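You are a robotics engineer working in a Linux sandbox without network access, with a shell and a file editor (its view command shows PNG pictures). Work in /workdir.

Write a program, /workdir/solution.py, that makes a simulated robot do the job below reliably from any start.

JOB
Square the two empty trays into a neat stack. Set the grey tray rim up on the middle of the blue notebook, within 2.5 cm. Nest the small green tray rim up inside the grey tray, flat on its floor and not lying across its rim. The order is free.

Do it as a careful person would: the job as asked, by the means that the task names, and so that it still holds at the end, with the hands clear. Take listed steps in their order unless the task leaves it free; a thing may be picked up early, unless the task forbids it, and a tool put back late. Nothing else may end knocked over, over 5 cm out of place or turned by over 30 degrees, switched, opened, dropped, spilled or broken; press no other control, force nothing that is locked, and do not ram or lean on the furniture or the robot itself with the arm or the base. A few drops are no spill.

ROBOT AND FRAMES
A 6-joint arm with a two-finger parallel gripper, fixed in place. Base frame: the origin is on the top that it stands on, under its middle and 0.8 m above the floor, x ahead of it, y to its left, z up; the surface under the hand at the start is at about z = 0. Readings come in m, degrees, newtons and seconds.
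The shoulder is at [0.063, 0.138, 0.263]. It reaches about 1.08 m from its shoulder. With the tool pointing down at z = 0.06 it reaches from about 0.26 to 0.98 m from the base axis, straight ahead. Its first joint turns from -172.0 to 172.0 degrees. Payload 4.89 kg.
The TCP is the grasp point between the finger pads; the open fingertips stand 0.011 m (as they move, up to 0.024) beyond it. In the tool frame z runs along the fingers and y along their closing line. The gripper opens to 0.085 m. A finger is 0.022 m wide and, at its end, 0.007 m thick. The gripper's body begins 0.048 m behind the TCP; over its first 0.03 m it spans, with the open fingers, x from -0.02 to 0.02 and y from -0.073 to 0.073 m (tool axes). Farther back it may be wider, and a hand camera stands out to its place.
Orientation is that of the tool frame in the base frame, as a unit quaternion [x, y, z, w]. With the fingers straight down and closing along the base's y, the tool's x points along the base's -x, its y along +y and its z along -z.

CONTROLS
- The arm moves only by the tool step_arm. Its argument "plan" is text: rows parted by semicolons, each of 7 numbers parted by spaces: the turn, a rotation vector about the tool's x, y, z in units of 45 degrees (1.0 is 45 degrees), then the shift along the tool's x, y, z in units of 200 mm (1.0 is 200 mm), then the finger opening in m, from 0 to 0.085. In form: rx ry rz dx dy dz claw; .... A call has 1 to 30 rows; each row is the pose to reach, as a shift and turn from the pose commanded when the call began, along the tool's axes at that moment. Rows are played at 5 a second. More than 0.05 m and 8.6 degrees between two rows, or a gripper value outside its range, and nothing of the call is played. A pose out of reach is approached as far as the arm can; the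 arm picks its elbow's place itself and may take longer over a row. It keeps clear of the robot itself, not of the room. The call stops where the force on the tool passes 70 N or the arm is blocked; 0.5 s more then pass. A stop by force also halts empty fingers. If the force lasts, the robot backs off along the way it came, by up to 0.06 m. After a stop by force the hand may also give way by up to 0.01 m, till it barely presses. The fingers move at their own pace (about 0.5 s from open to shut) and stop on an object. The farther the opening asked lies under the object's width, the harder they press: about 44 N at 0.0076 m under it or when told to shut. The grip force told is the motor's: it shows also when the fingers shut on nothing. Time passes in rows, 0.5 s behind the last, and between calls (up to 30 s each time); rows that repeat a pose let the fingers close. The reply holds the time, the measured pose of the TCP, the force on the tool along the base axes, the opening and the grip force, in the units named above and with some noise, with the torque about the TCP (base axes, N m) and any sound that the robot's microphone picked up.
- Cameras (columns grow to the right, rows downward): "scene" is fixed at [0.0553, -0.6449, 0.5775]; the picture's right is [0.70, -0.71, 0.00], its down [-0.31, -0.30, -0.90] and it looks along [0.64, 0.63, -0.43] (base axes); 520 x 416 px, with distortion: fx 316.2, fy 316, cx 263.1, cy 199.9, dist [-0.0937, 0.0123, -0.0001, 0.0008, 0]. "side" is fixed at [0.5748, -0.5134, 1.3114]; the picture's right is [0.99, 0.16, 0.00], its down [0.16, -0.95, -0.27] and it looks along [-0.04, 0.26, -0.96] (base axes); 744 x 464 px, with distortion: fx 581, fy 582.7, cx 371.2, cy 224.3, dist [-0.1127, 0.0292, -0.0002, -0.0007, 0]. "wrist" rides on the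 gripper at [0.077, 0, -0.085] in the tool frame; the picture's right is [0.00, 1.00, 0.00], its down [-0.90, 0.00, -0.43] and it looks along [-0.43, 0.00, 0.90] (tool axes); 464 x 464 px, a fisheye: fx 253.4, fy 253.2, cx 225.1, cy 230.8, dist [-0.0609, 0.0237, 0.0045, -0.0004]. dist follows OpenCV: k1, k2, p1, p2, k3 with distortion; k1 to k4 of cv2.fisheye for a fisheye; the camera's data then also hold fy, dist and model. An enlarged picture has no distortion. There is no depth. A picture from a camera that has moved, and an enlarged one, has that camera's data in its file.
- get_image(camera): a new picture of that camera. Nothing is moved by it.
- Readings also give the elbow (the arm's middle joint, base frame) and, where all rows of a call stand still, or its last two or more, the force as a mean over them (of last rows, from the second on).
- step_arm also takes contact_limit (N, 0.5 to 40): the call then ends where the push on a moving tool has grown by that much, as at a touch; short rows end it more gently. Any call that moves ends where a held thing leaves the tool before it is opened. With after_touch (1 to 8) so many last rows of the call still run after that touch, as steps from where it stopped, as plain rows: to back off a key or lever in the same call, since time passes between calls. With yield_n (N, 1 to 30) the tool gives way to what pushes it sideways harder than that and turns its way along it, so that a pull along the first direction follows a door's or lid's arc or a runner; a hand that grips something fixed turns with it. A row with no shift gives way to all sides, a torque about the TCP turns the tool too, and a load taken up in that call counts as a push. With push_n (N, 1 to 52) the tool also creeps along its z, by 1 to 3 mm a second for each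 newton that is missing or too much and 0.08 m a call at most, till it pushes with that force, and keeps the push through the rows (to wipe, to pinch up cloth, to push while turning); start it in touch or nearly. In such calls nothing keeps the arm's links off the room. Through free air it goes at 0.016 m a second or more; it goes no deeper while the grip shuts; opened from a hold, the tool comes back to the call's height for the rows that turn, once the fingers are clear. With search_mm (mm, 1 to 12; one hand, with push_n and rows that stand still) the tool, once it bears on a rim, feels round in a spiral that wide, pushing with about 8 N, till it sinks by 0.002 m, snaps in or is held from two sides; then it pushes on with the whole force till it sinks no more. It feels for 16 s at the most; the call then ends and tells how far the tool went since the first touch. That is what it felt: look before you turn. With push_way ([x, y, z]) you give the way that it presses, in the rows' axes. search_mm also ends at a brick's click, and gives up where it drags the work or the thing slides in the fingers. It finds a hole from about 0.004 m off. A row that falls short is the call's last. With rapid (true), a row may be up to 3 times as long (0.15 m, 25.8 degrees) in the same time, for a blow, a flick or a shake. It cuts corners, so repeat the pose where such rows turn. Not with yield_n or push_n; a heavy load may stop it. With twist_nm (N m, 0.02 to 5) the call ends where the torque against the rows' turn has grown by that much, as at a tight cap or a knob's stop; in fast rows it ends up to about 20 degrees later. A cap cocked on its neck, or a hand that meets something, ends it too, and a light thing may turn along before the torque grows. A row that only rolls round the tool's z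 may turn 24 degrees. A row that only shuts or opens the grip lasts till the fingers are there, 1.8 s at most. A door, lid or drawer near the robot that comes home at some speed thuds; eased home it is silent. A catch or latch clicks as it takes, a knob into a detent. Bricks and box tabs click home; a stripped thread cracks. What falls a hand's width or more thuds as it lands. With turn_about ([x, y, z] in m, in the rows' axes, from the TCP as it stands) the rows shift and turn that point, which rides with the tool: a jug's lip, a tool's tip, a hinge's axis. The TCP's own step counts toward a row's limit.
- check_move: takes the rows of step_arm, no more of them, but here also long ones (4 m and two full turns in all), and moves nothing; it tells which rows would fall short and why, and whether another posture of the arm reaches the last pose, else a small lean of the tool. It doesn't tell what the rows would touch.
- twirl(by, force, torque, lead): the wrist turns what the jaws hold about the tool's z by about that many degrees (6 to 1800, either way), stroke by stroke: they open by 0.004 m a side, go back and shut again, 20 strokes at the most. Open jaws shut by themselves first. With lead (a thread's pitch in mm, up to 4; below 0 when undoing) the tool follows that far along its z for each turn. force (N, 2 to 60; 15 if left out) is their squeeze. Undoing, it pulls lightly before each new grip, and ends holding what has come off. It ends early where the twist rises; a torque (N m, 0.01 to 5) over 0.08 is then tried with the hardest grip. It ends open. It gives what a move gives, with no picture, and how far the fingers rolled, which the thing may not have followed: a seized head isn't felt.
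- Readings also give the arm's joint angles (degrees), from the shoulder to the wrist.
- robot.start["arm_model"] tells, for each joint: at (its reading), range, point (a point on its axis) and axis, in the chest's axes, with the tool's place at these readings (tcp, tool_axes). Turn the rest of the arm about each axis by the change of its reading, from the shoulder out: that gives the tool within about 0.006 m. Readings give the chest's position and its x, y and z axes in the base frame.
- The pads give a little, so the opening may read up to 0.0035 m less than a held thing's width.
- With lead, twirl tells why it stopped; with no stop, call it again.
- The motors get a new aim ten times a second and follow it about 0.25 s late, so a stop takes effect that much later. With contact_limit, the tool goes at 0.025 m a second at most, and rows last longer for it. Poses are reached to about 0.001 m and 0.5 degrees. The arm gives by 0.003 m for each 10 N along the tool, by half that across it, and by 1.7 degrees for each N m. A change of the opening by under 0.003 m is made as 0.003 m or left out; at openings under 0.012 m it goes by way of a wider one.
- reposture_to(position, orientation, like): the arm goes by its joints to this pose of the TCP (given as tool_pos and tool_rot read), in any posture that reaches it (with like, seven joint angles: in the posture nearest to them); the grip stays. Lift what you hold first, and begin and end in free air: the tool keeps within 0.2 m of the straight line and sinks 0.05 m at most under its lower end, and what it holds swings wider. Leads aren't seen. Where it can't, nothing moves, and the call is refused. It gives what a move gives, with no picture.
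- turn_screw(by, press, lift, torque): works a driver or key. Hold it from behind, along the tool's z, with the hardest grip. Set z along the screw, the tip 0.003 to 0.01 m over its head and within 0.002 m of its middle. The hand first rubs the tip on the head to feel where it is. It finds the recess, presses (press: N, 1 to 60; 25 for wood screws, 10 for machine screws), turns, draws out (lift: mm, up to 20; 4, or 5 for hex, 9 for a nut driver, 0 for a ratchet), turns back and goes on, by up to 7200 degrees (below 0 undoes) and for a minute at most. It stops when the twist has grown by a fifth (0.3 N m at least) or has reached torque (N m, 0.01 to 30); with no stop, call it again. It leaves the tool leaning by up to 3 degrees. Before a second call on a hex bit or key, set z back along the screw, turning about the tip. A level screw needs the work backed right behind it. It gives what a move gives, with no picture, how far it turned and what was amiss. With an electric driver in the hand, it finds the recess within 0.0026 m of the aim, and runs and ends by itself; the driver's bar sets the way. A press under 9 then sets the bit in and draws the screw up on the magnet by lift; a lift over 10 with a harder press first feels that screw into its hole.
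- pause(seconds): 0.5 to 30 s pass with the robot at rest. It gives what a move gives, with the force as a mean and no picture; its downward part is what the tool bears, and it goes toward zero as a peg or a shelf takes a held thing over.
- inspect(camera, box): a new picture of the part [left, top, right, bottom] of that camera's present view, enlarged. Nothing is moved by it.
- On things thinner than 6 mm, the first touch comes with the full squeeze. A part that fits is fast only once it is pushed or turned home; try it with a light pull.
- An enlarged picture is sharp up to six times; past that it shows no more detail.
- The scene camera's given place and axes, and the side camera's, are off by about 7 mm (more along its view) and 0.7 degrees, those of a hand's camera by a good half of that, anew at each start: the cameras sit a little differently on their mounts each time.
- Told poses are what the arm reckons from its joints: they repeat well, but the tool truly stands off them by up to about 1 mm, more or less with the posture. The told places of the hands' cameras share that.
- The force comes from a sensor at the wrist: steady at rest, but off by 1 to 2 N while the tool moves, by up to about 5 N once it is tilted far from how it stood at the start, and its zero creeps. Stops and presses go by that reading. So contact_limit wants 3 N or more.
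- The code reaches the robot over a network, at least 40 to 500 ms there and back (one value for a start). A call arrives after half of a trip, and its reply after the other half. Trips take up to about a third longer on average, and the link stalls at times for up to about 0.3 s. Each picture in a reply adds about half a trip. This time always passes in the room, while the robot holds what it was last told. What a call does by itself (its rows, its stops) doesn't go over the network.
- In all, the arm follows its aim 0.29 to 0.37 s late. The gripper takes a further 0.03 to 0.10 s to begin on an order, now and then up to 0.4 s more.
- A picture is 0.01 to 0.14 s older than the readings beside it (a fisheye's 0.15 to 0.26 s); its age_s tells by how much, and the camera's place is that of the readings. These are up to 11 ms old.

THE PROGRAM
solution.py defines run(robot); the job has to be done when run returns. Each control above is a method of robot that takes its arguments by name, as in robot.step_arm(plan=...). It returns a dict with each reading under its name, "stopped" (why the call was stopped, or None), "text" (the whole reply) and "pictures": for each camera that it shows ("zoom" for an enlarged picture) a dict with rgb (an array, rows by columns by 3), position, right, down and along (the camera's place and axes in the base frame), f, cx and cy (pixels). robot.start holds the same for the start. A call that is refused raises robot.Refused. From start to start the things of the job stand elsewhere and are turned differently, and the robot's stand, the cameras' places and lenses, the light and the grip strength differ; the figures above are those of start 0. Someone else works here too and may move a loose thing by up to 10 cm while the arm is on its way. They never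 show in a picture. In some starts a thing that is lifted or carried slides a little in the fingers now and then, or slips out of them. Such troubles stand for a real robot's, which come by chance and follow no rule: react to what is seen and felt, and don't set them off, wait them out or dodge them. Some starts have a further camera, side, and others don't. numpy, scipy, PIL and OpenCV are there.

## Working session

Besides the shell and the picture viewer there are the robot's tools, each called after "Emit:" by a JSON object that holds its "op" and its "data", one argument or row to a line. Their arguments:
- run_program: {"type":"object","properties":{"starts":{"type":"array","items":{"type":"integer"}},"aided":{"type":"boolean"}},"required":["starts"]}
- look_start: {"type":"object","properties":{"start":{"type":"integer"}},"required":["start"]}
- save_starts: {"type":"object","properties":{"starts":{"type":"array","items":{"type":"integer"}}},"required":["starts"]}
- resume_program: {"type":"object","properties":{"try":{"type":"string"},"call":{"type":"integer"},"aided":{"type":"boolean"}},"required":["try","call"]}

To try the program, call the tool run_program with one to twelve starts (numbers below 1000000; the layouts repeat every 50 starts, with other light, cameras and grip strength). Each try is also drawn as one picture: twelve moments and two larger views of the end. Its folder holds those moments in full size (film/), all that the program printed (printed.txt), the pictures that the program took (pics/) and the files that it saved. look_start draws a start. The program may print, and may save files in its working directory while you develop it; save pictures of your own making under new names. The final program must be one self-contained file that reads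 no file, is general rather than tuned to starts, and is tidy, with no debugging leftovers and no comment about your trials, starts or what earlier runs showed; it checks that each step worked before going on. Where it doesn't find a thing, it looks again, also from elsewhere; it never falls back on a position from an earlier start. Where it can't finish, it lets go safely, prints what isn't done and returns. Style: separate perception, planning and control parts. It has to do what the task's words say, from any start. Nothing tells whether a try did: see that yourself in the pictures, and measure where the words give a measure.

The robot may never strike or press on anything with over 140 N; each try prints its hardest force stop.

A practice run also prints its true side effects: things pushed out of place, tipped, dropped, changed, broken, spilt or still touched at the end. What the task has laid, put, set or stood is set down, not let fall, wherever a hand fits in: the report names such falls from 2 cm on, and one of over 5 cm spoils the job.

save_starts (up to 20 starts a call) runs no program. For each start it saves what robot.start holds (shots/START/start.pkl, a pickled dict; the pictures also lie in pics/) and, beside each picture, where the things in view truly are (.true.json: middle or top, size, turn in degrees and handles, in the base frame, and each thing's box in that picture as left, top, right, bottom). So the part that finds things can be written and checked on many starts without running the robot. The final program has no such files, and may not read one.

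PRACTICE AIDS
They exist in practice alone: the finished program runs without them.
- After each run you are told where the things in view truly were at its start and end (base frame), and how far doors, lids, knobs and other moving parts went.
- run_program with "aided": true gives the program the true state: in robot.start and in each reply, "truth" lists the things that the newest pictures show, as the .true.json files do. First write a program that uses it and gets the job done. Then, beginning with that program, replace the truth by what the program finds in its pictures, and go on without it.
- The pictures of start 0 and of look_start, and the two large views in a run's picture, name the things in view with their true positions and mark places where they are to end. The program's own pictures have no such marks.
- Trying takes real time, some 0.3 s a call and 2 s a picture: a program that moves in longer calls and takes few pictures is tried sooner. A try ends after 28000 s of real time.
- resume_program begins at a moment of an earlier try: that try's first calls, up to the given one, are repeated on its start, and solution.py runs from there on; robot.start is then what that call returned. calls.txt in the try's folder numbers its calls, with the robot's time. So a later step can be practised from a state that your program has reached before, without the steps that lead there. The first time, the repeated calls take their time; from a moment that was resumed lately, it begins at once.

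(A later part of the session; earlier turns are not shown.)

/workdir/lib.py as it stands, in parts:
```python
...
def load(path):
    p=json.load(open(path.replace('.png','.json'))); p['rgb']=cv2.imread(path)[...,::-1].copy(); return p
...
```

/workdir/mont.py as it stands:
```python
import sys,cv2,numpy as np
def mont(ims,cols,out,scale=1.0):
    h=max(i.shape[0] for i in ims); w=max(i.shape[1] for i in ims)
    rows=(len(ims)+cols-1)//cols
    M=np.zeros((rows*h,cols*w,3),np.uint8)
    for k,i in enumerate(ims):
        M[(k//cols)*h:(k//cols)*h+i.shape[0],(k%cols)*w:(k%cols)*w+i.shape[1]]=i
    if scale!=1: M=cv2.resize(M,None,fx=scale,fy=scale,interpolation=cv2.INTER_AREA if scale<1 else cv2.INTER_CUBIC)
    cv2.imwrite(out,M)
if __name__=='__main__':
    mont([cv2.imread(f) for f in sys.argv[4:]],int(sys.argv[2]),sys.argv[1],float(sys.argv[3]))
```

View /workdir/view/a.png

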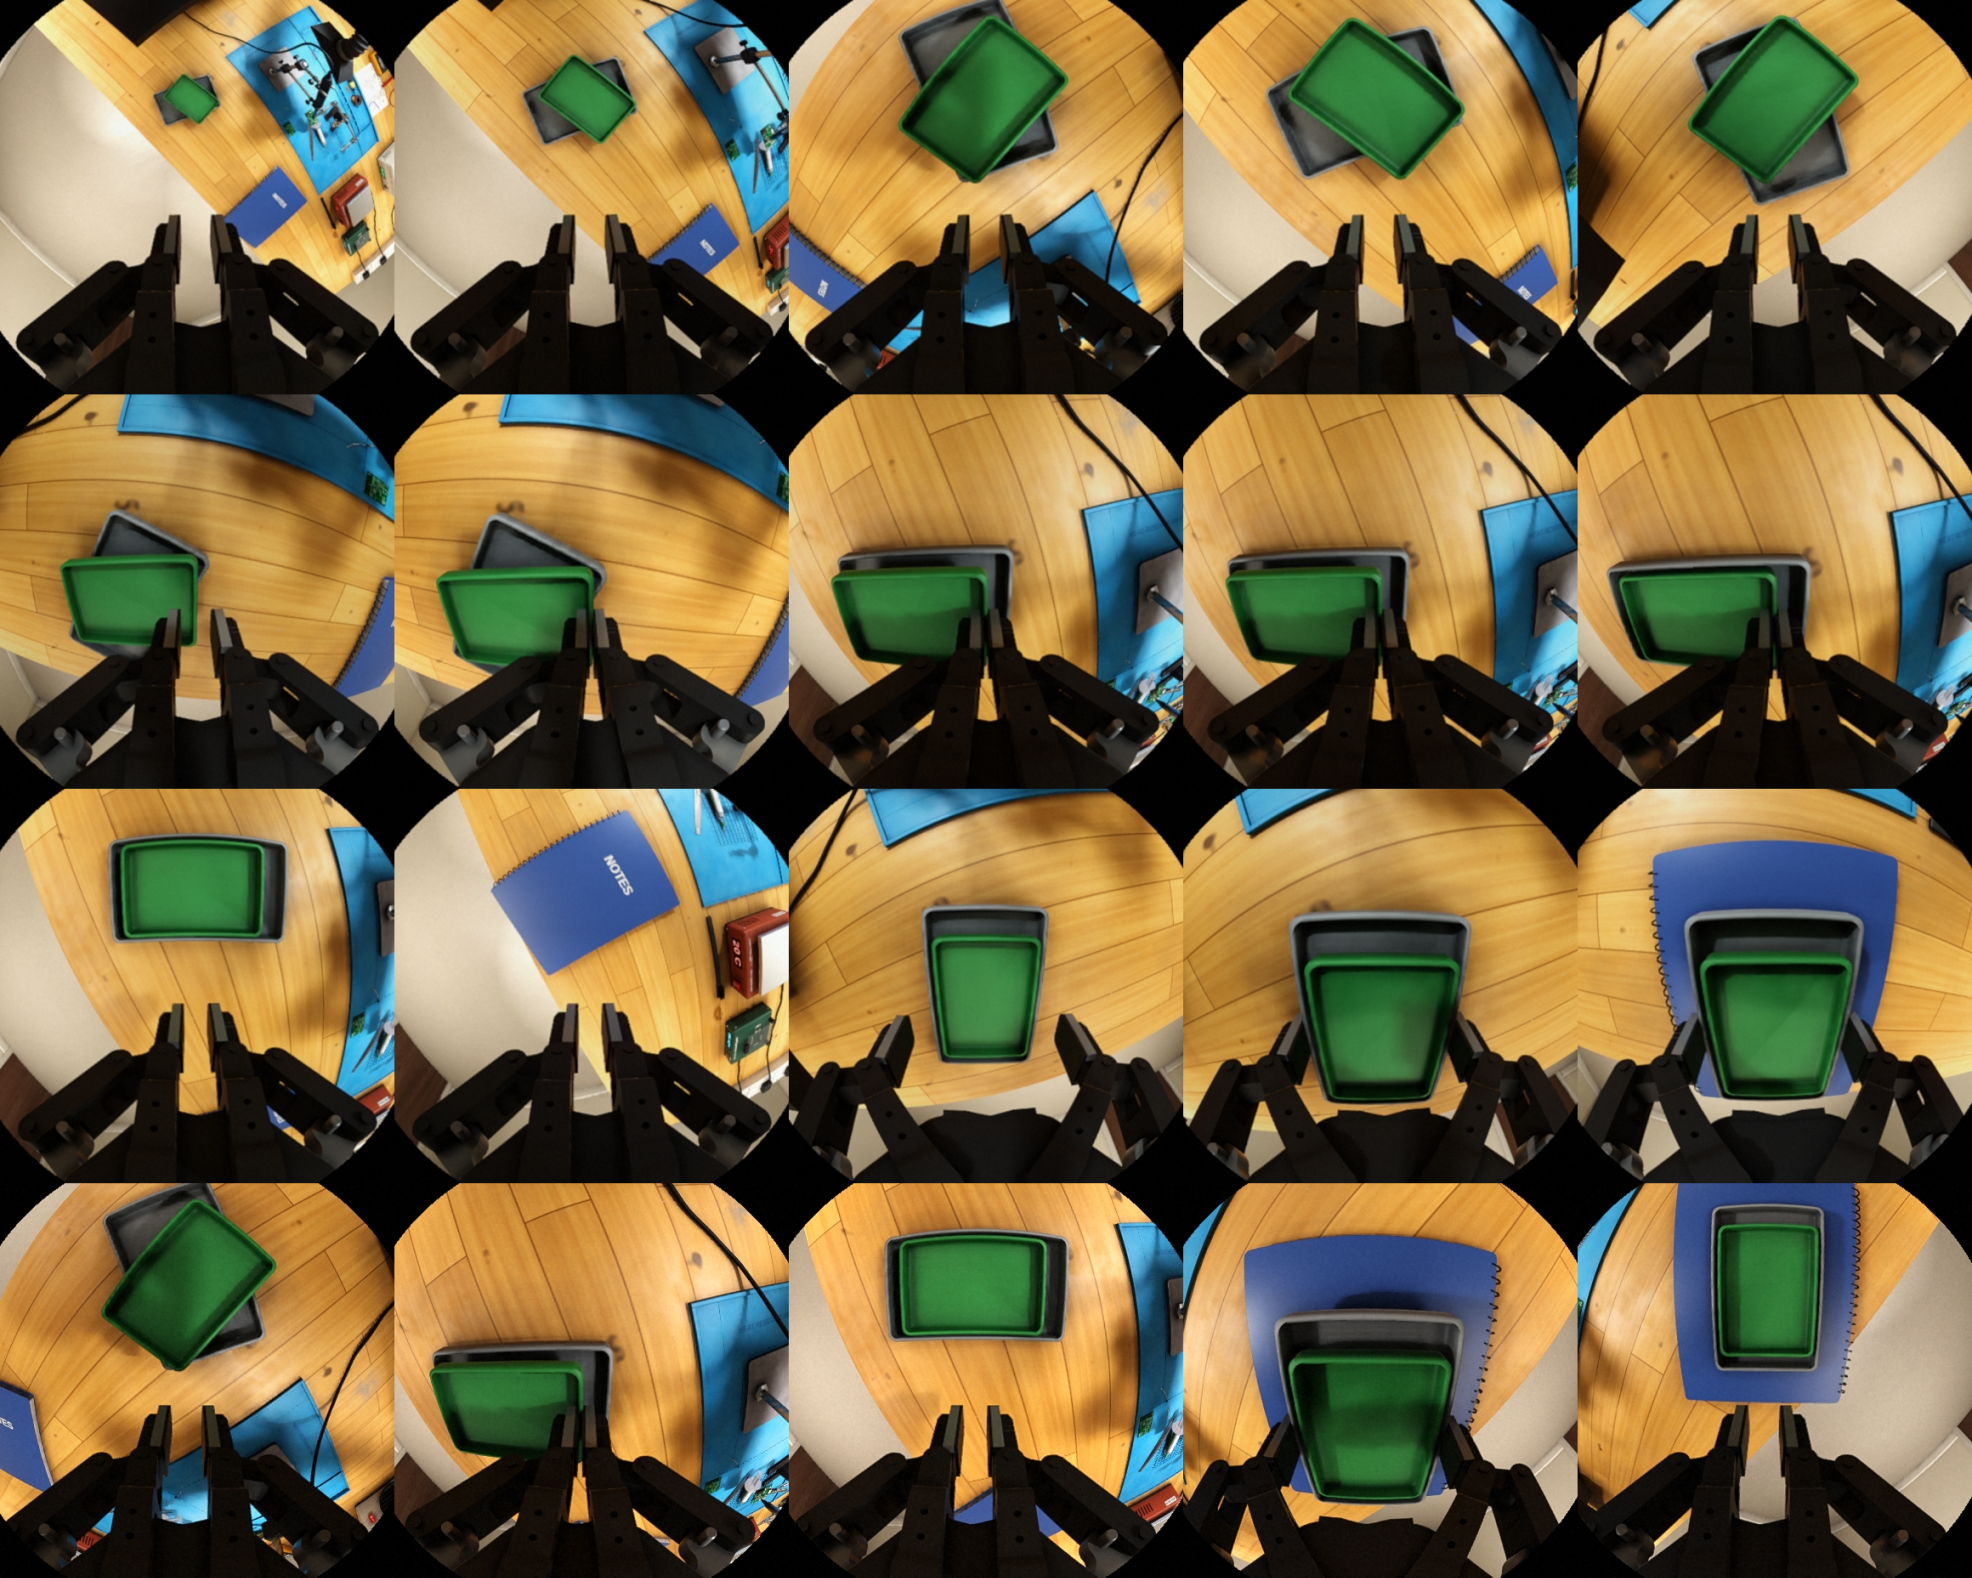

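```bash
mkdir -p /workdir/src; cd /workdir; cat > src/a_head.py <<'E'
"""Nest the green tray in the grey tray and stand the pair on the middle of the notebook.

Perception fits the outlines of the three things in the hand camera's pictures, planning turns
their poses into views, grasps and goals, control moves the arm, and the job ties them together
in a loop of looking, acting and checking. Lengths are in metres and angles in degrees.
"""
from collections import namedtuple
from itertools import product

import cv2
import numpy as np
from scipy.optimize import least_squares
from scipy.spatial.transform import Rotation

# ------------------------------------------------------------------------------------------------
# Geometry
# ------------------------------------------------------------------------------------------------

# A thing's frame lies in the middle of its underside, with x along its length and z up.
Shape = namedtuple("Shape", "name length width height")
GREEN = Shape("green tray", 0.100, 0.070, 0.014)
GREY = Shape("grey tray", 0.130, 0.080, 0.016)
BOOK = Shape("notebook", 0.210, 0.155, 0.013)
WALL = 0.003
FLOOR = 0.0035
UP = np.array([0.0, 0.0, 1.0])
FINGER_HALF_WIDTH = 0.011
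FULL_OPENING = 0.085


class Pose:
    """A rigid frame: an origin and a matrix whose columns are its axes."""

    def __init__(self, origin=(0.0, 0.0, 0.0), axes=None):
        self.origin = np.array(origin, float)
        self.axes = np.eye(3) if axes is None else np.array(axes, float)

    @classmethod
    def level(cls, origin, yaw=0.0):
        return cls(origin, Rotation.from_euler("z", yaw, degrees=True).as_matrix())

    @classmethod
    def of_vector(cls, vector):
        """The pose given by a shift and a rotation vector in degrees."""
        return cls(vector[:3], Rotation.from_rotvec(np.array(vector[3:]), degrees=True).as_matrix())

    def __matmul__(self, other):
        return Pose(self.apply(other.origin), self.axes @ other.axes)

    def apply(self, points):
        return np.asarray(points) @ self.axes.T + self.origin

    def inverse(self):
        return Pose(-self.axes.T @ self.origin, self.axes.T)

    def shifted(self, shift):
        return Pose(self.origin + shift, self.axes)

    def at_height(self, z):
        return Pose([*self.origin[:2], z], self.axes)

    @property
    def turn(self):
        return Rotation.from_matrix(self.axes).as_rotvec(degrees=True)

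    @property
    def yaw(self):
        return np.degrees(np.arctan2(self.axes[1, 0], self.axes[0, 0]))

    @property
    def tilt(self):
        return np.degrees(np.arccos(min(1.0, abs(self.axes[2, 2]))))


def wrap(angle, period=360.0):
    return (angle + period / 2) % period - period / 2


def heading(yaw):
    return np.array([np.cos(np.radians(yaw)), np.sin(np.radians(yaw)), 0.0])


def apart(first, second):
    """The level distance between two poses."""
    return np.linalg.norm((first.origin - second.origin)[:2])


def corners(shape, z=0.0):
    return np.array([[x * shape.length / 2, y * shape.width / 2, z]
                     for x, y in ((1, 1), (-1, 1), (-1, -1), (1, -1))])


def fingertip_reach(opening):
    """How far the fingertips stand beyond the TCP; they swing on links as the gripper shuts."""
    link = 0.057
    return 0.024 - link + np.sqrt(link ** 2 - (opening / 2 - 0.006) ** 2)


E
cat > src/b_percept.py <<'E'
# ------------------------------------------------------------------------------------------------
# Perception
# ------------------------------------------------------------------------------------------------

Colours = namedtuple("Colours", "green blue wood neutral")
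Edges = namedtuple("Edges", "view points tangents outward rays visible")
Sighting = namedtuple("Sighting", "pose support")

EDGE_ROUNDING = 0.001
EDGE_NOISE = 0.5  # pixels
MOUNT_DOUBT = np.array([0.003, 0.003, 0.003, 0.3, 0.3, 0.3])
FREE = np.array([0.05, 0.05, 0.03, 15.0, 15.0, 30.0])
FLAT = np.array([0.05, 0.05, 0.0003, 0.05, 0.05, 30.0])


def classify(rgb):
    """Sort pixels into the colours of the trays, the notebook and the bench."""
    r, g, b = rgb[..., 0], rgb[..., 1], rgb[..., 2]
    high, low = rgb.max(-1), rgb.min(-1)
    scale = high + 14.0
    green = (g - np.maximum(r, b)) / scale > 0.13
    blue = ((b - np.maximum(r, g)) / scale > 0.16) & (g - r < 0.52 * (b - r))
    wood = ((r - b) / scale > 0.3) & (r > 0.97 * g) & (g > b)
    neutral = ((high - low) / scale < 0.3) & ~green & ~blue
    return Colours(green, blue, wood, neutral)


def outline_cues(shape, rgb):
    """A signal that falls across the thing's outline, and what may lie inside and outside it."""
    r, g, b = rgb[..., 0], rgb[..., 1], rgb[..., 2]
    colours = classify(rgb)
    if shape is GREEN:
        return g - np.maximum(r, b), colours.green, ~colours.green
    if shape is GREY:
        return rgb.min(-1) - rgb.max(-1), colours.neutral, colours.wood | colours.blue
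    return b - np.maximum(r, g), colours.blue, ~colours.blue


def gripper_hulls(opening):
    """Convex pieces that cover the gripper, in the tool's frame."""
    tip, pad = fingertip_reach(opening), opening / 2
    slices = [(0.0125, pad - 0.001, pad + 0.012, tip + 0.002),
              (0.0135, pad - 0.001, pad + 0.021, tip - 0.036),
              (0.0200, pad - 0.004, pad + 0.036, tip - 0.046),
              (0.0220, 0.008, 0.078, -0.056),
              (0.0400, 0.0, 0.085, -0.085)]
    return [np.array([[x * half, side * y, z] for half, inner, outer, z in pair
                      for x in (-1, 1) for y in (inner, outer)])
            for pair in zip(slices, slices[1:]) for side in (-1, 1)]


class View:
    """A picture with its camera. The mount is the hand camera's offset from its told place."""

    def __init__(self, picture, mount=Pose(), tool=None, opening=0.0):
        self.rgb = picture["rgb"].astype(np.float32)
        axes = np.array([picture["right"], picture["down"], picture["along"]]).T
        self.told = Pose(picture["position"], Rotation.from_matrix(axes).as_matrix())
        self.mount = mount
        self.tool = tool
        self.focal = np.array([picture["f"], picture.get("fy", picture["f"])])
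        self.centre = np.array([picture["cx"], picture["cy"]])
        self.fisheye = picture.get("model") == "fisheye"
        self.dist = np.array(picture.get("dist", np.zeros(5)), float)
        self.clear = (cv2.blur(self.rgb.max(-1), (5, 5)) > 3).astype(np.uint8)
        if tool is not None:
            for hull in gripper_hulls(opening):
                self.hide(tool.apply(hull))

    @property
    def camera(self):
        return self.told @ self.mount

    def project(self, points):
        x, y, z = np.moveaxis(self.camera.inverse().apply(points), -1, 0)
        radius = np.maximum(np.hypot(x, y), 1e-9)
        angle = np.arctan2(radius, z)
        if self.fisheye:
            gain = self._bend(angle) / radius
            u, v = x * gain, y * gain
        else:
            k1, k2, p1, p2, k3 = self.dist
            x, y = x / np.maximum(z, 1e-6), y / np.maximum(z, 1e-6)
            r2 = x * x + y * y
            gain = 1 + r2 * (k1 + r2 * (k2 + r2 * k3))
            u = x * gain + 2 * p1 * x * y + p2 * (r2 + 2 * x * x)
            v = y * gain + 2 * p2 * x * y + p1 * (r2 + 2 * y * y)
        pixels = np.stack([u, v], -1) * self.focal + self.centre
        pixels[angle > (1.7 if self.fisheye else 1.0)] = -1000.0
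        return pixels

    def rays(self, pixels):
        """Unit rays through pixels of the hand camera, in that camera's frame."""
        flat = (pixels - self.centre) / self.focal
        radius = np.maximum(np.linalg.norm(flat, axis=-1), 1e-9)
        angles = np.linspace(0.0, 1.5, 600)
        angle = np.interp(radius, self._bend(angles), angles)
        return np.column_stack([flat * (np.sin(angle) / radius)[:, None], np.cos(angle)])

    def _bend(self, angle):
        return angle * np.polyval([*self.dist[3::-1], 1.0], angle ** 2)

    def sample(self, pixels):
        """The colours at a grid of pixels, and whether the scene shows there."""
        pixels = pixels.astype(np.float32)
        return (cv2.remap(self.rgb, pixels, None, cv2.INTER_LINEAR),
                cv2.remap(self.clear, pixels, None, cv2.INTER_NEAREST) > 0)

    def hide(self, hull):
        """Mark the part of the picture behind a convex body as showing nothing."""
        share = np.linspace(0.0, 1.0, 5)[:, None, None, None]
        pixels = self.project((hull[:, None] * share + hull[None] * (1 - share)).reshape(-1, 3))
        pixels = pixels[pixels[:, 0] > -1000.0]
        if len(pixels) > 2:
            cv2.fillConvexPoly(self.clear, cv2.convexHull(pixels.round().astype(np.int32)), 0)


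def search(view, shape, around, span):
    """The level pose near a point where the thing's colours best fill its footprint, or None."""
    cell = max(0.002, span / 110)
    steps = np.arange(-span - shape.length * 0.7, span + shape.length * 0.7, cell)
    x, y = np.meshgrid(around[0] + steps, around[1] + steps)
    top = np.full_like(x, around[2] + shape.height)
    rgb, clear = view.sample(view.project(np.stack([x, y, top], -1)))
    green, blue, wood, neutral = (layer.astype(np.float32) for layer in classify(rgb))
    if shape is GREEN:
        within, without = 2 * green - 1, 1 - 2 * green
    elif shape is GREY:
        within, without = 3 * neutral + 2.5 * green - 2, wood + blue + 0.5 * green - neutral
    else:
        within, without = 2 * blue + green + 0.6 * neutral - 1, 1 - 2 * blue
    within, without = within * clear, without * clear
    margin = max(0.012, 2.5 * cell)
    half = int((np.hypot(shape.length, shape.width) / 2 + 1.5 * margin) / cell)
    u, v = np.meshgrid(*[np.arange(-half, half + 1) * cell] * 2)
    best, found = (0.55 if shape is BOOK else 1.0), None
    for yaw in range(0, 180, 4):
        c, s, _ = heading(yaw)
        out = np.maximum(abs(u * c + v * s) - shape.length / 2, abs(v * c - u * s) - shape.width / 2)
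        inner = (out < 0).astype(np.float32)
        ring = ((out >= 0) & (out < margin)).astype(np.float32)
        inside = cv2.filter2D(within, -1, inner / inner.sum(), borderType=cv2.BORDER_CONSTANT)
        outside = cv2.filter2D(without, -1, ring / ring.sum(), borderType=cv2.BORDER_CONSTANT)
        score = np.where(inside > 0.15, inside + outside, 0.0)
        place = np.unravel_index(score.argmax(), score.shape)
        if score[place] > best:
            best, found = score[place], Pose.level([x[place], y[place], around[2]], yaw)
    return found


def outline(shape, eye):
    """Points on the straight edges that bound the thing as seen from a point in its frame."""
    half = np.array([shape.length, shape.width, 0.0]) / 2
    points, tangents, normals = [], [], []
    for normal in np.array([[1.0, 0, 0], [0, 1.0, 0], [-1.0, 0, 0], [0, -1.0, 0]]):
        tangent = np.cross(UP, normal)
        out, along = abs(half @ normal), abs(half @ tangent) - 0.009
        wall_shows = eye @ normal > out and shape is not BOOK
        z = EDGE_ROUNDING if wall_shows else shape.height - EDGE_ROUNDING
        for offset in np.linspace(-along, along, int(along / shape.length * 60)):
            points.append(normal * (out - EDGE_ROUNDING) + tangent * offset + UP * z)
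            tangents.append(tangent)
            normals.append(normal)
    return np.array(points), np.array(tangents), np.array(normals)


def find_edges(view, shape, pose, reach):
    """Look across the expected outline, reach pixels to either side, for where it truly lies."""
    points, tangents, normals = outline(shape, pose.inverse().apply(view.camera.origin))
    pixels = view.project(pose.apply(points))
    along = view.project(pose.apply(points + 0.001 * tangents)) - pixels
    along /= np.maximum(np.linalg.norm(along, axis=1, keepdims=True), 1e-9)
    across = np.column_stack([-along[:, 1], along[:, 0]])
    offsets = np.arange(-reach - 3, reach + 3.1, 0.5)
    lines = pixels[:, None] + across[:, None] * offsets[:, None]
    samples = [view.sample(lines + along[:, None] * side) for side in (-1.0, 0.0, 1.0)]
    rgb, clear = np.mean([rgb for rgb, _ in samples], 0), samples[1][1]
    signal, inner, outer = outline_cues(shape, rgb)
    fall = signal[:, 5:-7] - signal[:, 7:-5]
    offsets = offsets[6:-6]
    valid = ((inner[:, 1:-11] | inner[:, 3:-9]) & outer[:, 10:-2] & outer[:, 12:]
             & clear[:, :-12] & clear[:, 12:] & (fall > 3))
    score = np.where(valid, np.sqrt(abs(fall)) * np.exp(-0.5 * (offsets / reach) ** 2), 0.0)
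    peak = offsets[score.argmax(1)]
    for _ in range(3):
        weight = np.maximum(fall, 0) ** 2 * (abs(offsets - peak[:, None]) < 1.8) + 1e-9
        peak = weight @ offsets / weight.sum(1)
    middle = clear.shape[1] // 2
    visible = clear[:, middle - 6] & clear[:, middle + 6]
    if shape is not GREEN:
        visible &= ~classify(rgb[:, middle - 2:middle + 3]).green.any(1)
    found = visible & valid.any(1)
    rays = view.rays(pixels + across * peak[:, None])
    return Edges(view, points[found], tangents[found], normals[found], rays[found], visible.sum())


def misfit(edges, pose, mount):
    """How many pixels outside the outline of the thing at this pose each found edge point lies."""
    camera = pose.inverse() @ edges.view.told @ mount
    sight = edges.points - camera.origin
    normal = np.cross(sight, edges.tangents)
    distance = np.linalg.norm(normal, axis=1)
    rays = edges.rays @ camera.axes.T
    angle = (normal * rays).sum(1) / distance - EDGE_ROUNDING / np.linalg.norm(sight, axis=1)
    return angle * edges.view.focal[0]


def soften(pixels):
    """Residuals whose squares are a Cauchy loss, so that stray edge points count for little."""
    scaled = pixels / EDGE_NOISE
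    return np.sign(scaled) * np.sqrt(2.0 * np.log1p(scaled ** 2 / 2.0))


def support(edge_sets, pose, mount):
    """The share of the visible outline that agrees with the pose; zero if little is visible."""
    agreeing = sum((abs(misfit(edges, pose, mount)) < 1.5).sum() for edges in edge_sets)
    return agreeing / max(sum(edges.visible for edges in edge_sets), 30)


def fit(views, shape, guess, doubt=FREE, reaches=(14, 9, 5, 3)):
    """Fit a thing's pose to its outline in the views; doubt is how far the guess may be off."""
    mount, change = views[0].mount, np.zeros(6)

    def posed(change):
        return guess @ Pose.of_vector(change * doubt)

    for reach in reaches:
        edge_sets = [find_edges(view, shape, posed(change), reach) for view in views]
        slack = max(1.0, reach / 3)

        def residuals(change):
            pose = posed(change)
            return np.concatenate([soften(misfit(edges, pose, mount) / slack)
                                   for edges in edge_sets] + [change])

        change = least_squares(residuals, change, method="lm", max_nfev=140).x
    return Sighting(posed(change), support(edge_sets, posed(change), mount))


def calibrate(views, guesses):
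    """Fit the hand camera's mount together with the things that several views of theirs show.

    guesses maps each shape to its rough pose and the doubt in that. Returns the mount and the
    weakest support that any view gives to any thing.
    """
    shapes = list(guesses)
    change = np.zeros(6 + 6 * len(shapes))

    def unpack(change):
        mount, *rest = change.reshape(-1, 6)
        return Pose.of_vector(mount * MOUNT_DOUBT), [
            guesses[shape][0] @ Pose.of_vector(part * guesses[shape][1])
            for shape, part in zip(shapes, rest)]

    for reach in (18, 12, 6, 3, 3):
        mount, poses = unpack(change)
        for view in views:
            view.mount = mount
        edge_sets = [(index, find_edges(view, shape, poses[index], reach))
                     for index, shape in enumerate(shapes) for view in views]
        slack = max(1.0, reach / 3)

        def residuals(change):
            mount, poses = unpack(change)
            return np.concatenate([soften(misfit(edges, poses[index], mount) / slack)
                                   for index, edges in edge_sets] + [change])

        change = least_squares(residuals, change, method="lm", max_nfev=400).x
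    mount, poses = unpack(change)
    return mount, min(support([edges], poses[index], mount) for index, edges in edge_sets)


E
cat > ev.py <<'E'
import pickle,sys,time,glob
exec(open('src/a_head.py').read()); exec(open('src/b_percept.py').read())
from mont import mont
np.set_printoptions(precision=2,suppress=True,linewidth=200)
SH={'green':GREEN,'grey':GREY,'book':BOOK}
def tpose(n,t):
    return Pose.level([*t['centre'][:2],t['centre'][2]-SH[n].height/2],t['yaw']+(90 if n=='book' else 0))
def mk(e,mount=Pose()):
    tag,r,pic,T=e
    return View(pic,mount,Pose(r['tool_pos'],Rotation.from_quat(r['tool_rot']).as_matrix()),r['width'])
def err(p,t):
    d=t.inverse()@p
    return '%s yaw %.2f tilt %.1f'%(d.origin*1000,wrap(d.yaw,180),d.tilt)
def draw(v,items,s=2):
    im=v.rgb[...,::-1].astype(np.uint8).copy(); im[v.clear==0]=im[v.clear==0]//2+np.array([60,0,60],np.uint8)
    im=cv2.resize(im,None,fx=s,fy=s,interpolation=cv2.INTER_CUBIC)
    for sh,p in items:
        e=find_edges(v,sh,p,3); m=misfit(e,p,v.mount)
        px=v.project(v.camera.apply(e.rays))
        for q,mm in zip(px,m): cv2.circle(im,tuple(((q+.5)*s-.5).round().astype(int)),2,(255,255,0) if abs(mm)<.7 else (0,255,255) if abs(mm)<1.5 else (0,0,255),-1)
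    return im
if __name__=='__main__':
  ims=[]
  for run in sys.argv[1:]:
    log=pickle.load(open(f'runs/{run}/log.pkl','rb'))
    views=[mk(e) for e in log[1:5]]; T=log[1][3]
    t=time.time()
    g=search(views[0],GREEN,[*T['green']['centre'][:2],0.012],0.12); y=search(views[0],GREY,[*T['green']['centre'][:2],0],0.12)
    print(run,'search',err(g,tpose('green',T['green'])),err(y,tpose('grey',T['grey'])),round(time.time()-t,2))
    g=fit(views[:1],GREEN,g); y=fit(views[:1],GREY,y,FLAT)
    mount,sup=calibrate(views,{GREEN:(g.pose,FREE),GREY:(y.pose,FLAT)})
    print('  mount',mount.origin*1000,mount.turn,sup,round(time.time()-t,2))
    for k,e in enumerate(log[1:]):
        v=mk(e,mount); items=[]; out=''
        for n in ['green','grey']+(['book'] if e[0] in('book','final') or k>=13 else []):
            if e[0]=='book' and n!='book': continue
            tp=tpose(n,e[3][n]); s=fit([v],SH[n],tp,FLAT if n=='book' or (n=='grey' and k<12) else FREE); items.append((SH[n],s.pose))
            out+=' | %s %s s%.2f'%(n,err(s.pose,tp),s.support)
        if k in (0,1,4,6,7,9,10,11,13,14): print('  ',e[0],out)
        if k in (1,4,7,9,11,13): ims.append(draw(v,items,1.4))
  mont(ims[:6],3,'view/a.png')
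E
python3 ev.py 006_start1 006_start3
```

```text
006_start1 search [ 1.62 -2.32 -4.  ] yaw 2.00 tilt 0.0 [ 0.68 -1.88  0.  ] yaw 2.00 tilt 0.0 0.39
  mount [ 0.88 -1.56 -4.26] [-0.12 -0.24 -0.12] 0.9743589743589743 0.72
   mid  | green [0.36 0.05 0.52] yaw 0.31 tilt 1.3 s1.00 | grey [ 0.44 -0.16 -0.45] yaw 0.24 tilt 0.0 s0.98
   cal  | green [ 0.32 -0.05 -1.1 ] yaw 0.06 tilt 0.4 s1.00 | grey [ 0.43 -0.24 -0.96] yaw 0.20 tilt 0.0 s1.00
   pre  | green [ 0.34 -1.5  -1.67] yaw -0.28 tilt 1.1 s0.98 | grey [-0.09 -0.73 -0.32] yaw 0.30 tilt 0.0 s0.93
   hover  | green [ 1.33 -3.27 -0.76] yaw 0.38 tilt 0.9 s1.00 | grey [ 1.73 -2.69  0.  ] yaw 2.59 tilt 0.0 s0.81
   hover  | green [ 0.92 -2.6  -1.82] yaw 0.33 tilt 1.0 s0.98 | grey [ 1.6  -2.57  0.  ] yaw 2.43 tilt 0.0 s0.88
   check  | green [ 0.11 -0.12 -0.43] yaw -0.09 tilt 0.4 s1.00 | grey [ 0.45 -0.32 -0.56] yaw 0.06 tilt 0.0 s1.00
   book  | book [-0.3  -6.08 -0.95] yaw 0.03 tilt 0.0 s0.71
   pre  | green [-1.19 -0.69 -0.61] yaw -0.13 tilt 0.8 s1.00 | grey [-0.19 -0.88 -0.75] yaw 0.04 tilt 0.0 s1.00
   hover  | green [-1.02 -0.15 -0.66] yaw 0.15 tilt 0.2 s0.90 | grey [ 1.6  -0.65 -0.31] yaw 0.00 tilt 0.3 s0.83 | book [-0.49 -0.75 -0.83] yaw 0.02 tilt 0.0 s0.72
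   final  | green [-0.32  0.5  -0.51] yaw -0.05 tilt 0.4 s1.00 | grey [3.17 0.9  3.04] yaw 0.16 tilt 8.8 s0.73 | book [ 0.29 -0.01 -1.23] yaw 0.07 tilt 0.0 s0.66
006_start3 search [-3.59  2.66 -4.  ] yaw 2.00 tilt 0.0 [2.39 5.13 0.  ] yaw 2.00 tilt 0.0 0.39
  mount [-3.3   2.45 -0.06] [-0.49  0.46  0.28] 0.9743589743589743 0.77
   mid  | green [-0.53 -0.39  0.71] yaw 0.36 tilt 2.7 s1.00 | grey [-0.27  0.46 -0.39] yaw 0.12 tilt 0.0 s1.00
   cal  | green [-0.55 -0.46 -0.63] yaw 0.13 tilt 0.5 s1.00 | grey [-0.09  0.34 -0.59] yaw 0.16 tilt 0.0 s1.00
   pre  | green [-0.5  -2.32 -2.17] yaw -0.17 tilt 2.1 s1.00 | grey [-0.96 -0.27 -0.32] yaw 0.21 tilt 0.0 s0.93
   hover  | green [-0.12 -2.49 -1.53] yaw 0.56 tilt 1.1 s1.00 | grey [ 0.17 -1.49  0.  ] yaw 1.35 tilt 0.0 s0.91
   hover  | green [ 0.06 -2.73 -0.72] yaw 0.61 tilt 1.0 s0.98 | grey [ 0.12 -1.35  0.  ] yaw 0.91 tilt 0.0 s0.94
   check  | green [-1.09  0.66  0.27] yaw 0.28 tilt 0.6 s1.00 | grey [-0.    0.21 -0.4 ] yaw 0.22 tilt 0.0 s1.00
   book  | book [-0.67 -5.5  -0.8 ] yaw 0.20 tilt 0.0 s0.71
   pre  | green [-1.58  0.16  0.21] yaw 0.42 tilt 0.0 s1.00 | grey [-0.32 -0.22 -0.27] yaw 0.30 tilt 0.0 s1.00
   hover  | green [-1.21  0.39 -0.28] yaw 0.19 tilt 0.1 s0.90 | grey [-0.72  0.    0.54] yaw 0.17 tilt 1.0 s0.79 | book [-0.27  0.49 -0.  ] yaw 0.49 tilt 0.0 s0.69
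   final  | green [0.01 0.85 0.82] yaw 0.27 tilt 0.5 s0.99 | grey [-0.79  0.21  0.85] yaw 0.19 tilt 0.3 s0.94 | book [-0.08  0.79  0.  ] yaw 0.24 tilt 0.0 s0.58
```

View /workdir/view/a.png

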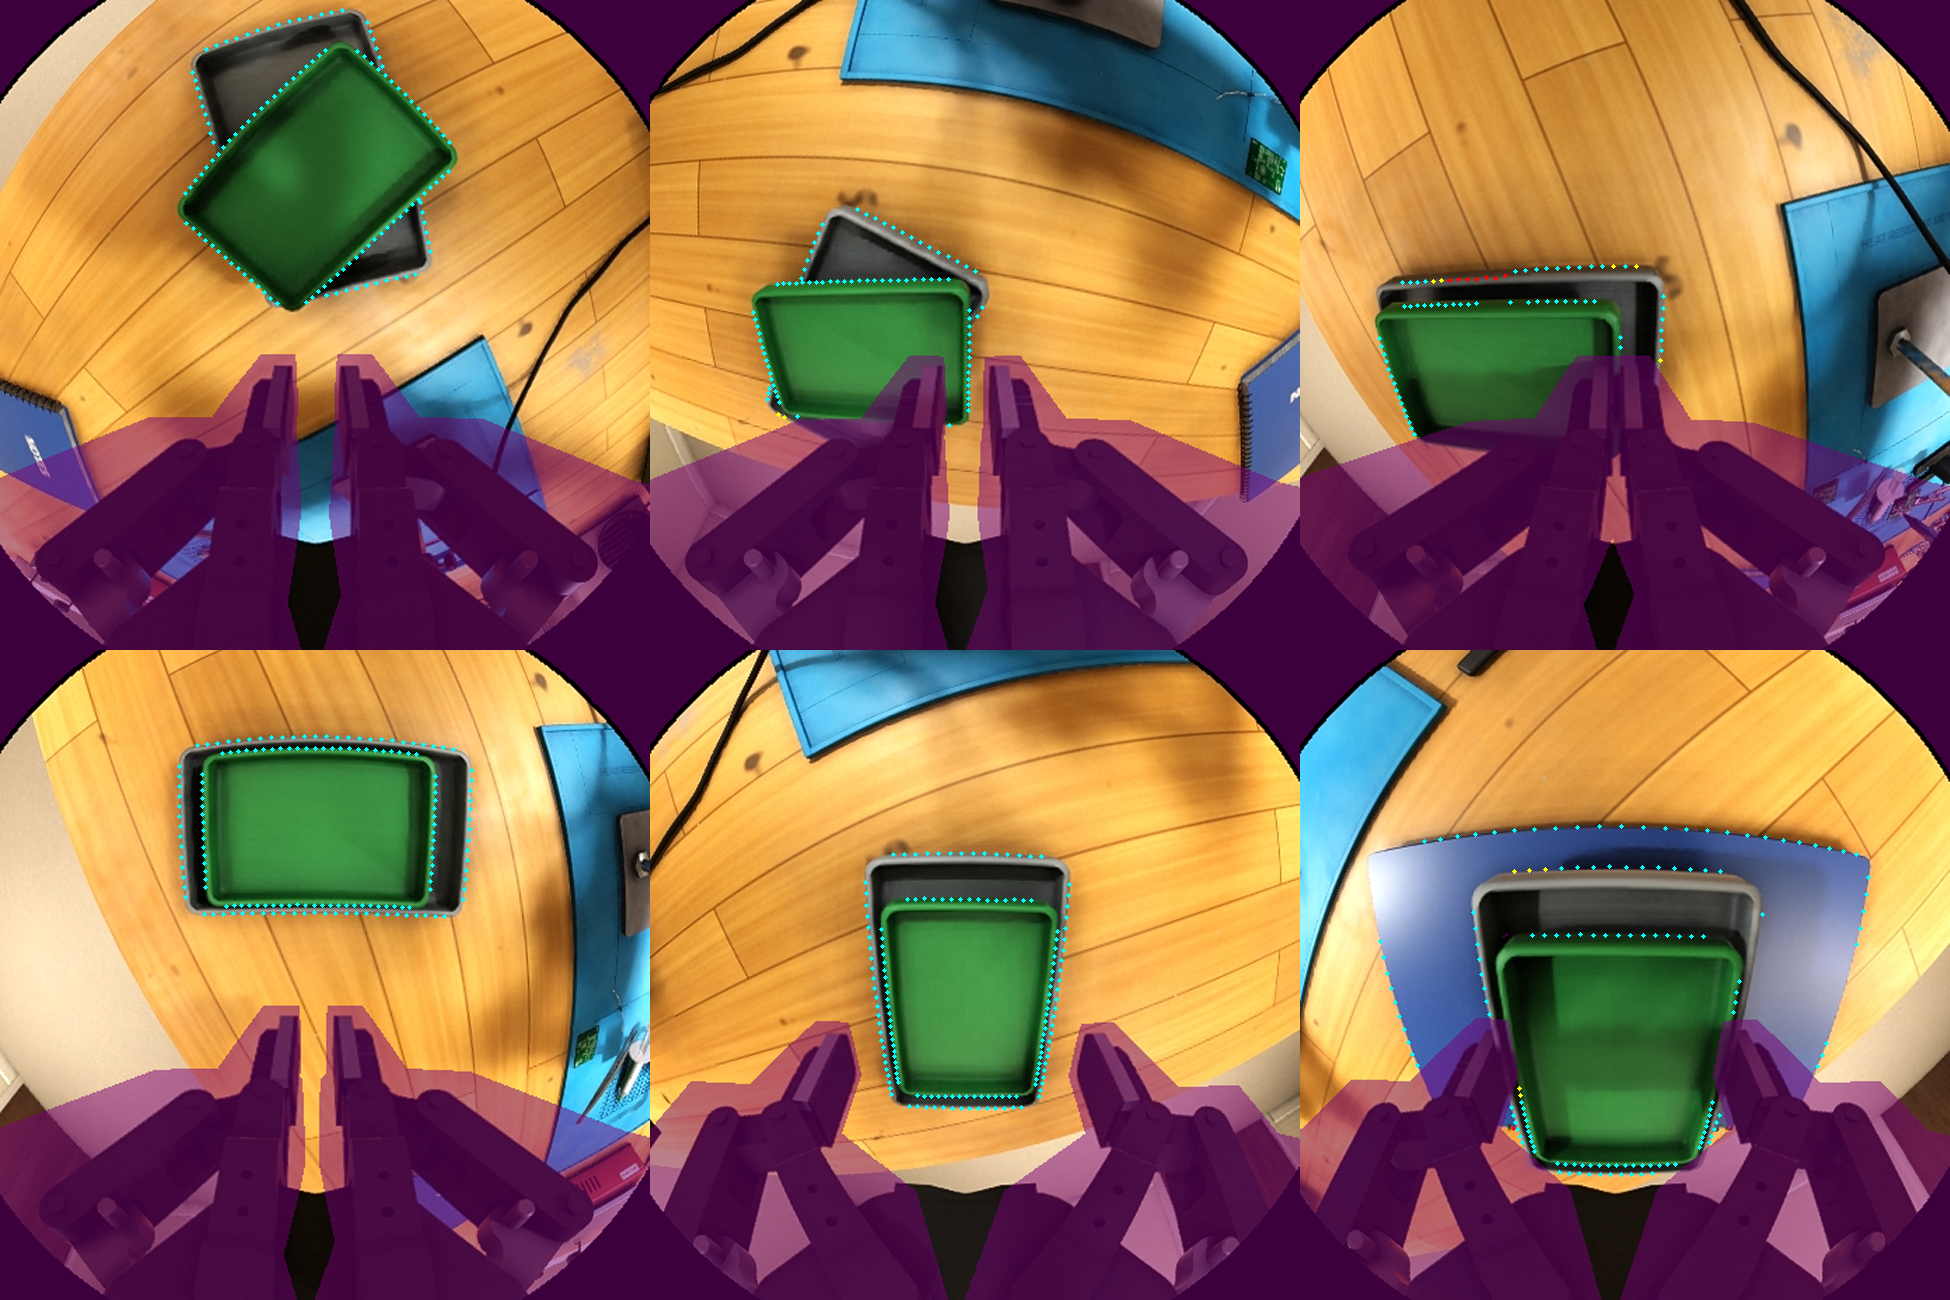

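```bash
cd /workdir; cat > t2.py <<'E'
from ev import *
import json
# edge residuals (mm) by edge type with the calibrated pose of the resting trays
for run in ['006_start1','006_start2','006_start3','006_start4']:
    log=pickle.load(open(f'runs/{run}/log.pkl','rb'))
    views=[mk(e) for e in log[1:5]]; T=log[1][3]
    mount,sup=calibrate(views,{GREEN:(tpose('green',T['green']),FREE),GREY:(tpose('grey',T['grey']),FLAT)})
    print(run,mount.origin*1000,mount.turn)
    for n in ('green','grey'):
        sh=SH[n]; p=fit(views,sh,tpose(n,T[n]),FLAT).pose
        print(' ',n,err(p,tpose(n,T[n])))
        for k in (1,2,4,5,6)+((7,8) if n=='grey' else ()):
            v=mk(log[k],mount); e=find_edges(v,sh,p,6); m=misfit(e,p,mount)
            eye=p.inverse().apply(v.camera.origin); o=''
            for nn in ([1,0,0],[0,1,0],[-1,0,0],[0,-1,0]):
                s=(e.outward@nn)>.5
                if s.sum()>3:
                    d=eye-e.points[s].mean(0); ang=np.degrees(np.arctan2(d@nn,d[2]))
                    o+='  [%4.0f deg %5.2f px %5.2f mm]'%(ang,np.median(m[s]),np.median(m[s])/v.focal[0]*np.linalg.norm(d)*1000)
            if run in('006_start1','006_start3') or k>=5: print('    ',log[k][0],o)
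E
python3 t2.py | head -52; cat > t3.py <<'E'
from ev import *
import json
rows=[]
for i in range(30):
    s=pickle.load(open(f'shots/{i}/start.pkl','rb'))
    for c in s['pictures']:
        T={t['name']:t for t in json.load(open(f'shots/{i}/pics/000_{c}.true.json'))['things']}
        if 'grey cell tray' not in T or 'notebook' not in T: continue
        v=View(s['pictures'][c]); o=[]
        for n,t,P in (('grey',T['grey cell tray'],[[-.052+a,b,.006] for a in(-.003,0,.003) for b in (-.01,0,.01,.02)]),('book',T['notebook'],[[a,b,.013] for a in(-.04,0,.04) for b in (-.03,0,.03)]),('grey',T['grey cell tray'],[[a,b,0] for a in(-.04,0,.04) for b in (.09,.1,.11)])):
            rgb,_=v.sample(v.project(tpose(n,t).apply(P))[None]); m=np.median(rgb[0],0)
            o+=[(m[2]-m[0])/(m.max()+14),(m[1]-(m[0]+m[2])/2)/(m.max()+14),m.max()]
        rows.append(o)
r=np.array(rows); print('grey(b-r,g,max) book wood'); print(np.percentile(r,[0,5,50,95,100],axis=0))
E
python3 t3.py
```

```text
006_start1 [ 0.87 -1.17 -5.08] [-0.12 -0.24 -0.12]
  green [ 0.34 -0.03  0.02] yaw 0.21 tilt 0.0
     mid   [ -11 deg -0.01 px -0.01 mm]  [  -7 deg  0.36 px  0.37 mm]  [ -10 deg  0.13 px  0.13 mm]  [  -8 deg  0.21 px  0.21 mm]
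     cal   [ -20 deg -0.25 px -0.15 mm]  [ -14 deg -0.10 px -0.06 mm]  [ -18 deg -0.12 px -0.07 mm]  [ -13 deg  0.03 px  0.02 mm]
     cal   [ -18 deg -0.07 px -0.04 mm]  [ -13 deg  0.11 px  0.06 mm]  [ -20 deg -0.04 px -0.02 mm]  [ -14 deg  0.14 px  0.08 mm]
     pre   [   0 deg  0.41 px  0.26 mm]  [  18 deg -1.69 px -1.05 mm]  [ -37 deg -0.28 px -0.20 mm]
     shut   [   1 deg  1.50 px  0.79 mm]  [  21 deg -2.57 px -1.38 mm]  [ -43 deg -0.55 px -0.36 mm]
  grey [ 0.39 -0.22 -0.04] yaw 0.23 tilt 0.0
     mid   [ -11 deg -0.01 px -0.01 mm]  [  -8 deg  0.02 px  0.02 mm]  [ -16 deg  0.02 px  0.02 mm]  [  -8 deg -0.23 px -0.26 mm]
     cal   [ -20 deg -0.11 px -0.07 mm]  [ -14 deg -0.06 px -0.03 mm]  [ -25 deg -0.25 px -0.17 mm]  [ -14 deg -0.08 px -0.05 mm]
     cal   [ -18 deg -0.04 px -0.02 mm]  [ -15 deg  0.07 px  0.04 mm]  [ -27 deg  0.09 px  0.06 mm]  [ -13 deg  0.05 px  0.03 mm]
     pre   [  15 deg -0.97 px -0.63 mm]  [ -17 deg -0.48 px -0.33 mm]
     shut   [  17 deg -1.40 px -0.77 mm]  [ -20 deg -0.71 px -0.43 mm]
     hover   [  -7 deg  1.28 px  0.75 mm]  [  15 deg -2.20 px -1.39 mm]
     hover   [  -7 deg  1.25 px  0.70 mm]  [  16 deg -2.49 px -1.52 mm]
006_start2 [ 2.24 -0.08  2.59] [-0.12  0.1   0.02]
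  green [-0.67  0.57  0.1 ] yaw -0.33 tilt 0.0
     pre   [   0 deg -1.81 px -1.10 mm]  [  17 deg -1.09 px -0.64 mm]  [ -39 deg  1.03 px  0.71 mm]  [ -42 deg -0.37 px -0.26 mm]
     shut   [   1 deg -2.12 px -1.05 mm]  [  21 deg -1.75 px -0.89 mm]  [ -45 deg  0.90 px  0.57 mm]
  grey [0.47 1.09 0.02] yaw -0.36 tilt 0.0
     pre   [  14 deg -1.30 px -0.80 mm]  [ -19 deg  1.59 px  1.03 mm]
     shut   [  16 deg -1.77 px -0.93 mm]  [ -22 deg  1.29 px  0.72 mm]
     hover   [  -7 deg -1.23 px -0.68 mm]  [  14 deg -1.69 px -1.02 mm]
     hover   [  -7 deg -1.12 px -0.59 mm]  [  15 deg -1.93 px -1.12 mm]
006_start3 [-3.31  2.73 -0.63] [-0.49  0.47  0.28]
  green [-0.52 -0.42 -0.01] yaw 0.23 tilt 0.0
     mid   [ -11 deg -0.30 px -0.31 mm]  [  -8 deg  0.31 px  0.32 mm]  [ -11 deg  0.06 px  0.06 mm]  [  -7 deg  0.31 px  0.32 mm]
     cal   [ -18 deg -0.14 px -0.08 mm]  [ -14 deg  0.20 px  0.11 mm]  [ -21 deg -0.24 px -0.14 mm]  [ -14 deg  0.21 px  0.12 mm]
     cal   [ -21 deg -0.02 px -0.01 mm]  [ -13 deg  0.22 px  0.12 mm]  [ -18 deg -0.25 px -0.14 mm]  [ -15 deg  0.19 px  0.11 mm]
     pre   [  -1 deg  0.43 px  0.25 mm]  [  16 deg -1.89 px -1.13 mm]  [ -37 deg -0.71 px -0.49 mm]
     shut   [  19 deg -2.62 px -1.34 mm]  [ -43 deg -0.54 px -0.34 mm]
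  grey [-0.31  0.33 -0.03] yaw 0.16 tilt 0.0
     mid   [ -12 deg -0.00 px -0.00 mm]  [  -9 deg  0.08 px  0.09 mm]  [ -14 deg -0.01 px -0.01 mm]  [  -8 deg -0.28 px -0.30 mm]
     cal   [ -19 deg  0.11 px  0.07 mm]  [ -16 deg -0.01 px -0.01 mm]  [ -26 deg -0.35 px -0.23 mm]  [ -12 deg -0.08 px -0.05 mm]
     cal   [ -20 deg -0.11 px -0.07 mm]  [ -14 deg -0.01 px -0.00 mm]  [ -26 deg  0.14 px  0.10 mm]  [ -15 deg  0.28 px  0.18 mm]
     pre   [  12 deg -1.09 px -0.68 mm]  [ -17 deg -0.71 px -0.47 mm]
     shut   [  14 deg -1.38 px -0.73 mm]  [ -20 deg -0.60 px -0.35 mm]
     hover   [  -9 deg  0.37 px  0.21 mm]  [  14 deg -2.20 px -1.34 mm]
     hover   [  -9 deg  0.64 px  0.35 mm]  [  14 deg -2.59 px -1.52 mm]
006_start4 [-1.92  0.26 -1.67] [ 0.37 -0.13 -0.08]
  green [0.81 0.26 0.08] yaw 0.14 tilt 0.0
     pre   [  -1 deg  0.36 px  0.21 mm]  [  18 deg -1.72 px -1.04 mm]  [ -37 deg -0.74 px -0.52 mm]
     shut   [  21 deg -2.52 px -1.31 mm]  [ -43 deg  0.69 px  0.44 mm]
  grey [ 0.91 -0.47 -0.01] yaw 0.16 tilt 0.0
     pre   [  13 deg -0.92 px -0.57 mm]  [ -17 deg -0.57 px -0.38 mm]
     shut   [  15 deg -1.73 px -0.93 mm]  [ -20 deg -0.23 px -0.13 mm]
     hover   [  -9 deg  0.20 px  0.11 mm]  [  15 deg -1.90 px -1.17 mm]
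     hover   [  -9 deg  0.05 px  0.03 mm]  [  16 deg -2.28 px -1.35 mm]
grey(b-r,g,max) book wood
[[ -0.72  -0.02   0.    -0.39  -0.14  17.39  -0.72  -0.02   0.  ]
 [ -0.4   -0.01  40.08   0.41  -0.14 104.51  -0.7    0.     0.  ]
 [ -0.08   0.03  58.86   0.57  -0.12 133.14  -0.63   0.04 198.98]
 [  0.05   0.26 100.7    0.62  -0.09 168.17   0.     0.06 238.06]
 [  0.13   0.55 153.14   0.64   0.09 181.91   0.03   0.12 249.8 ]]
```

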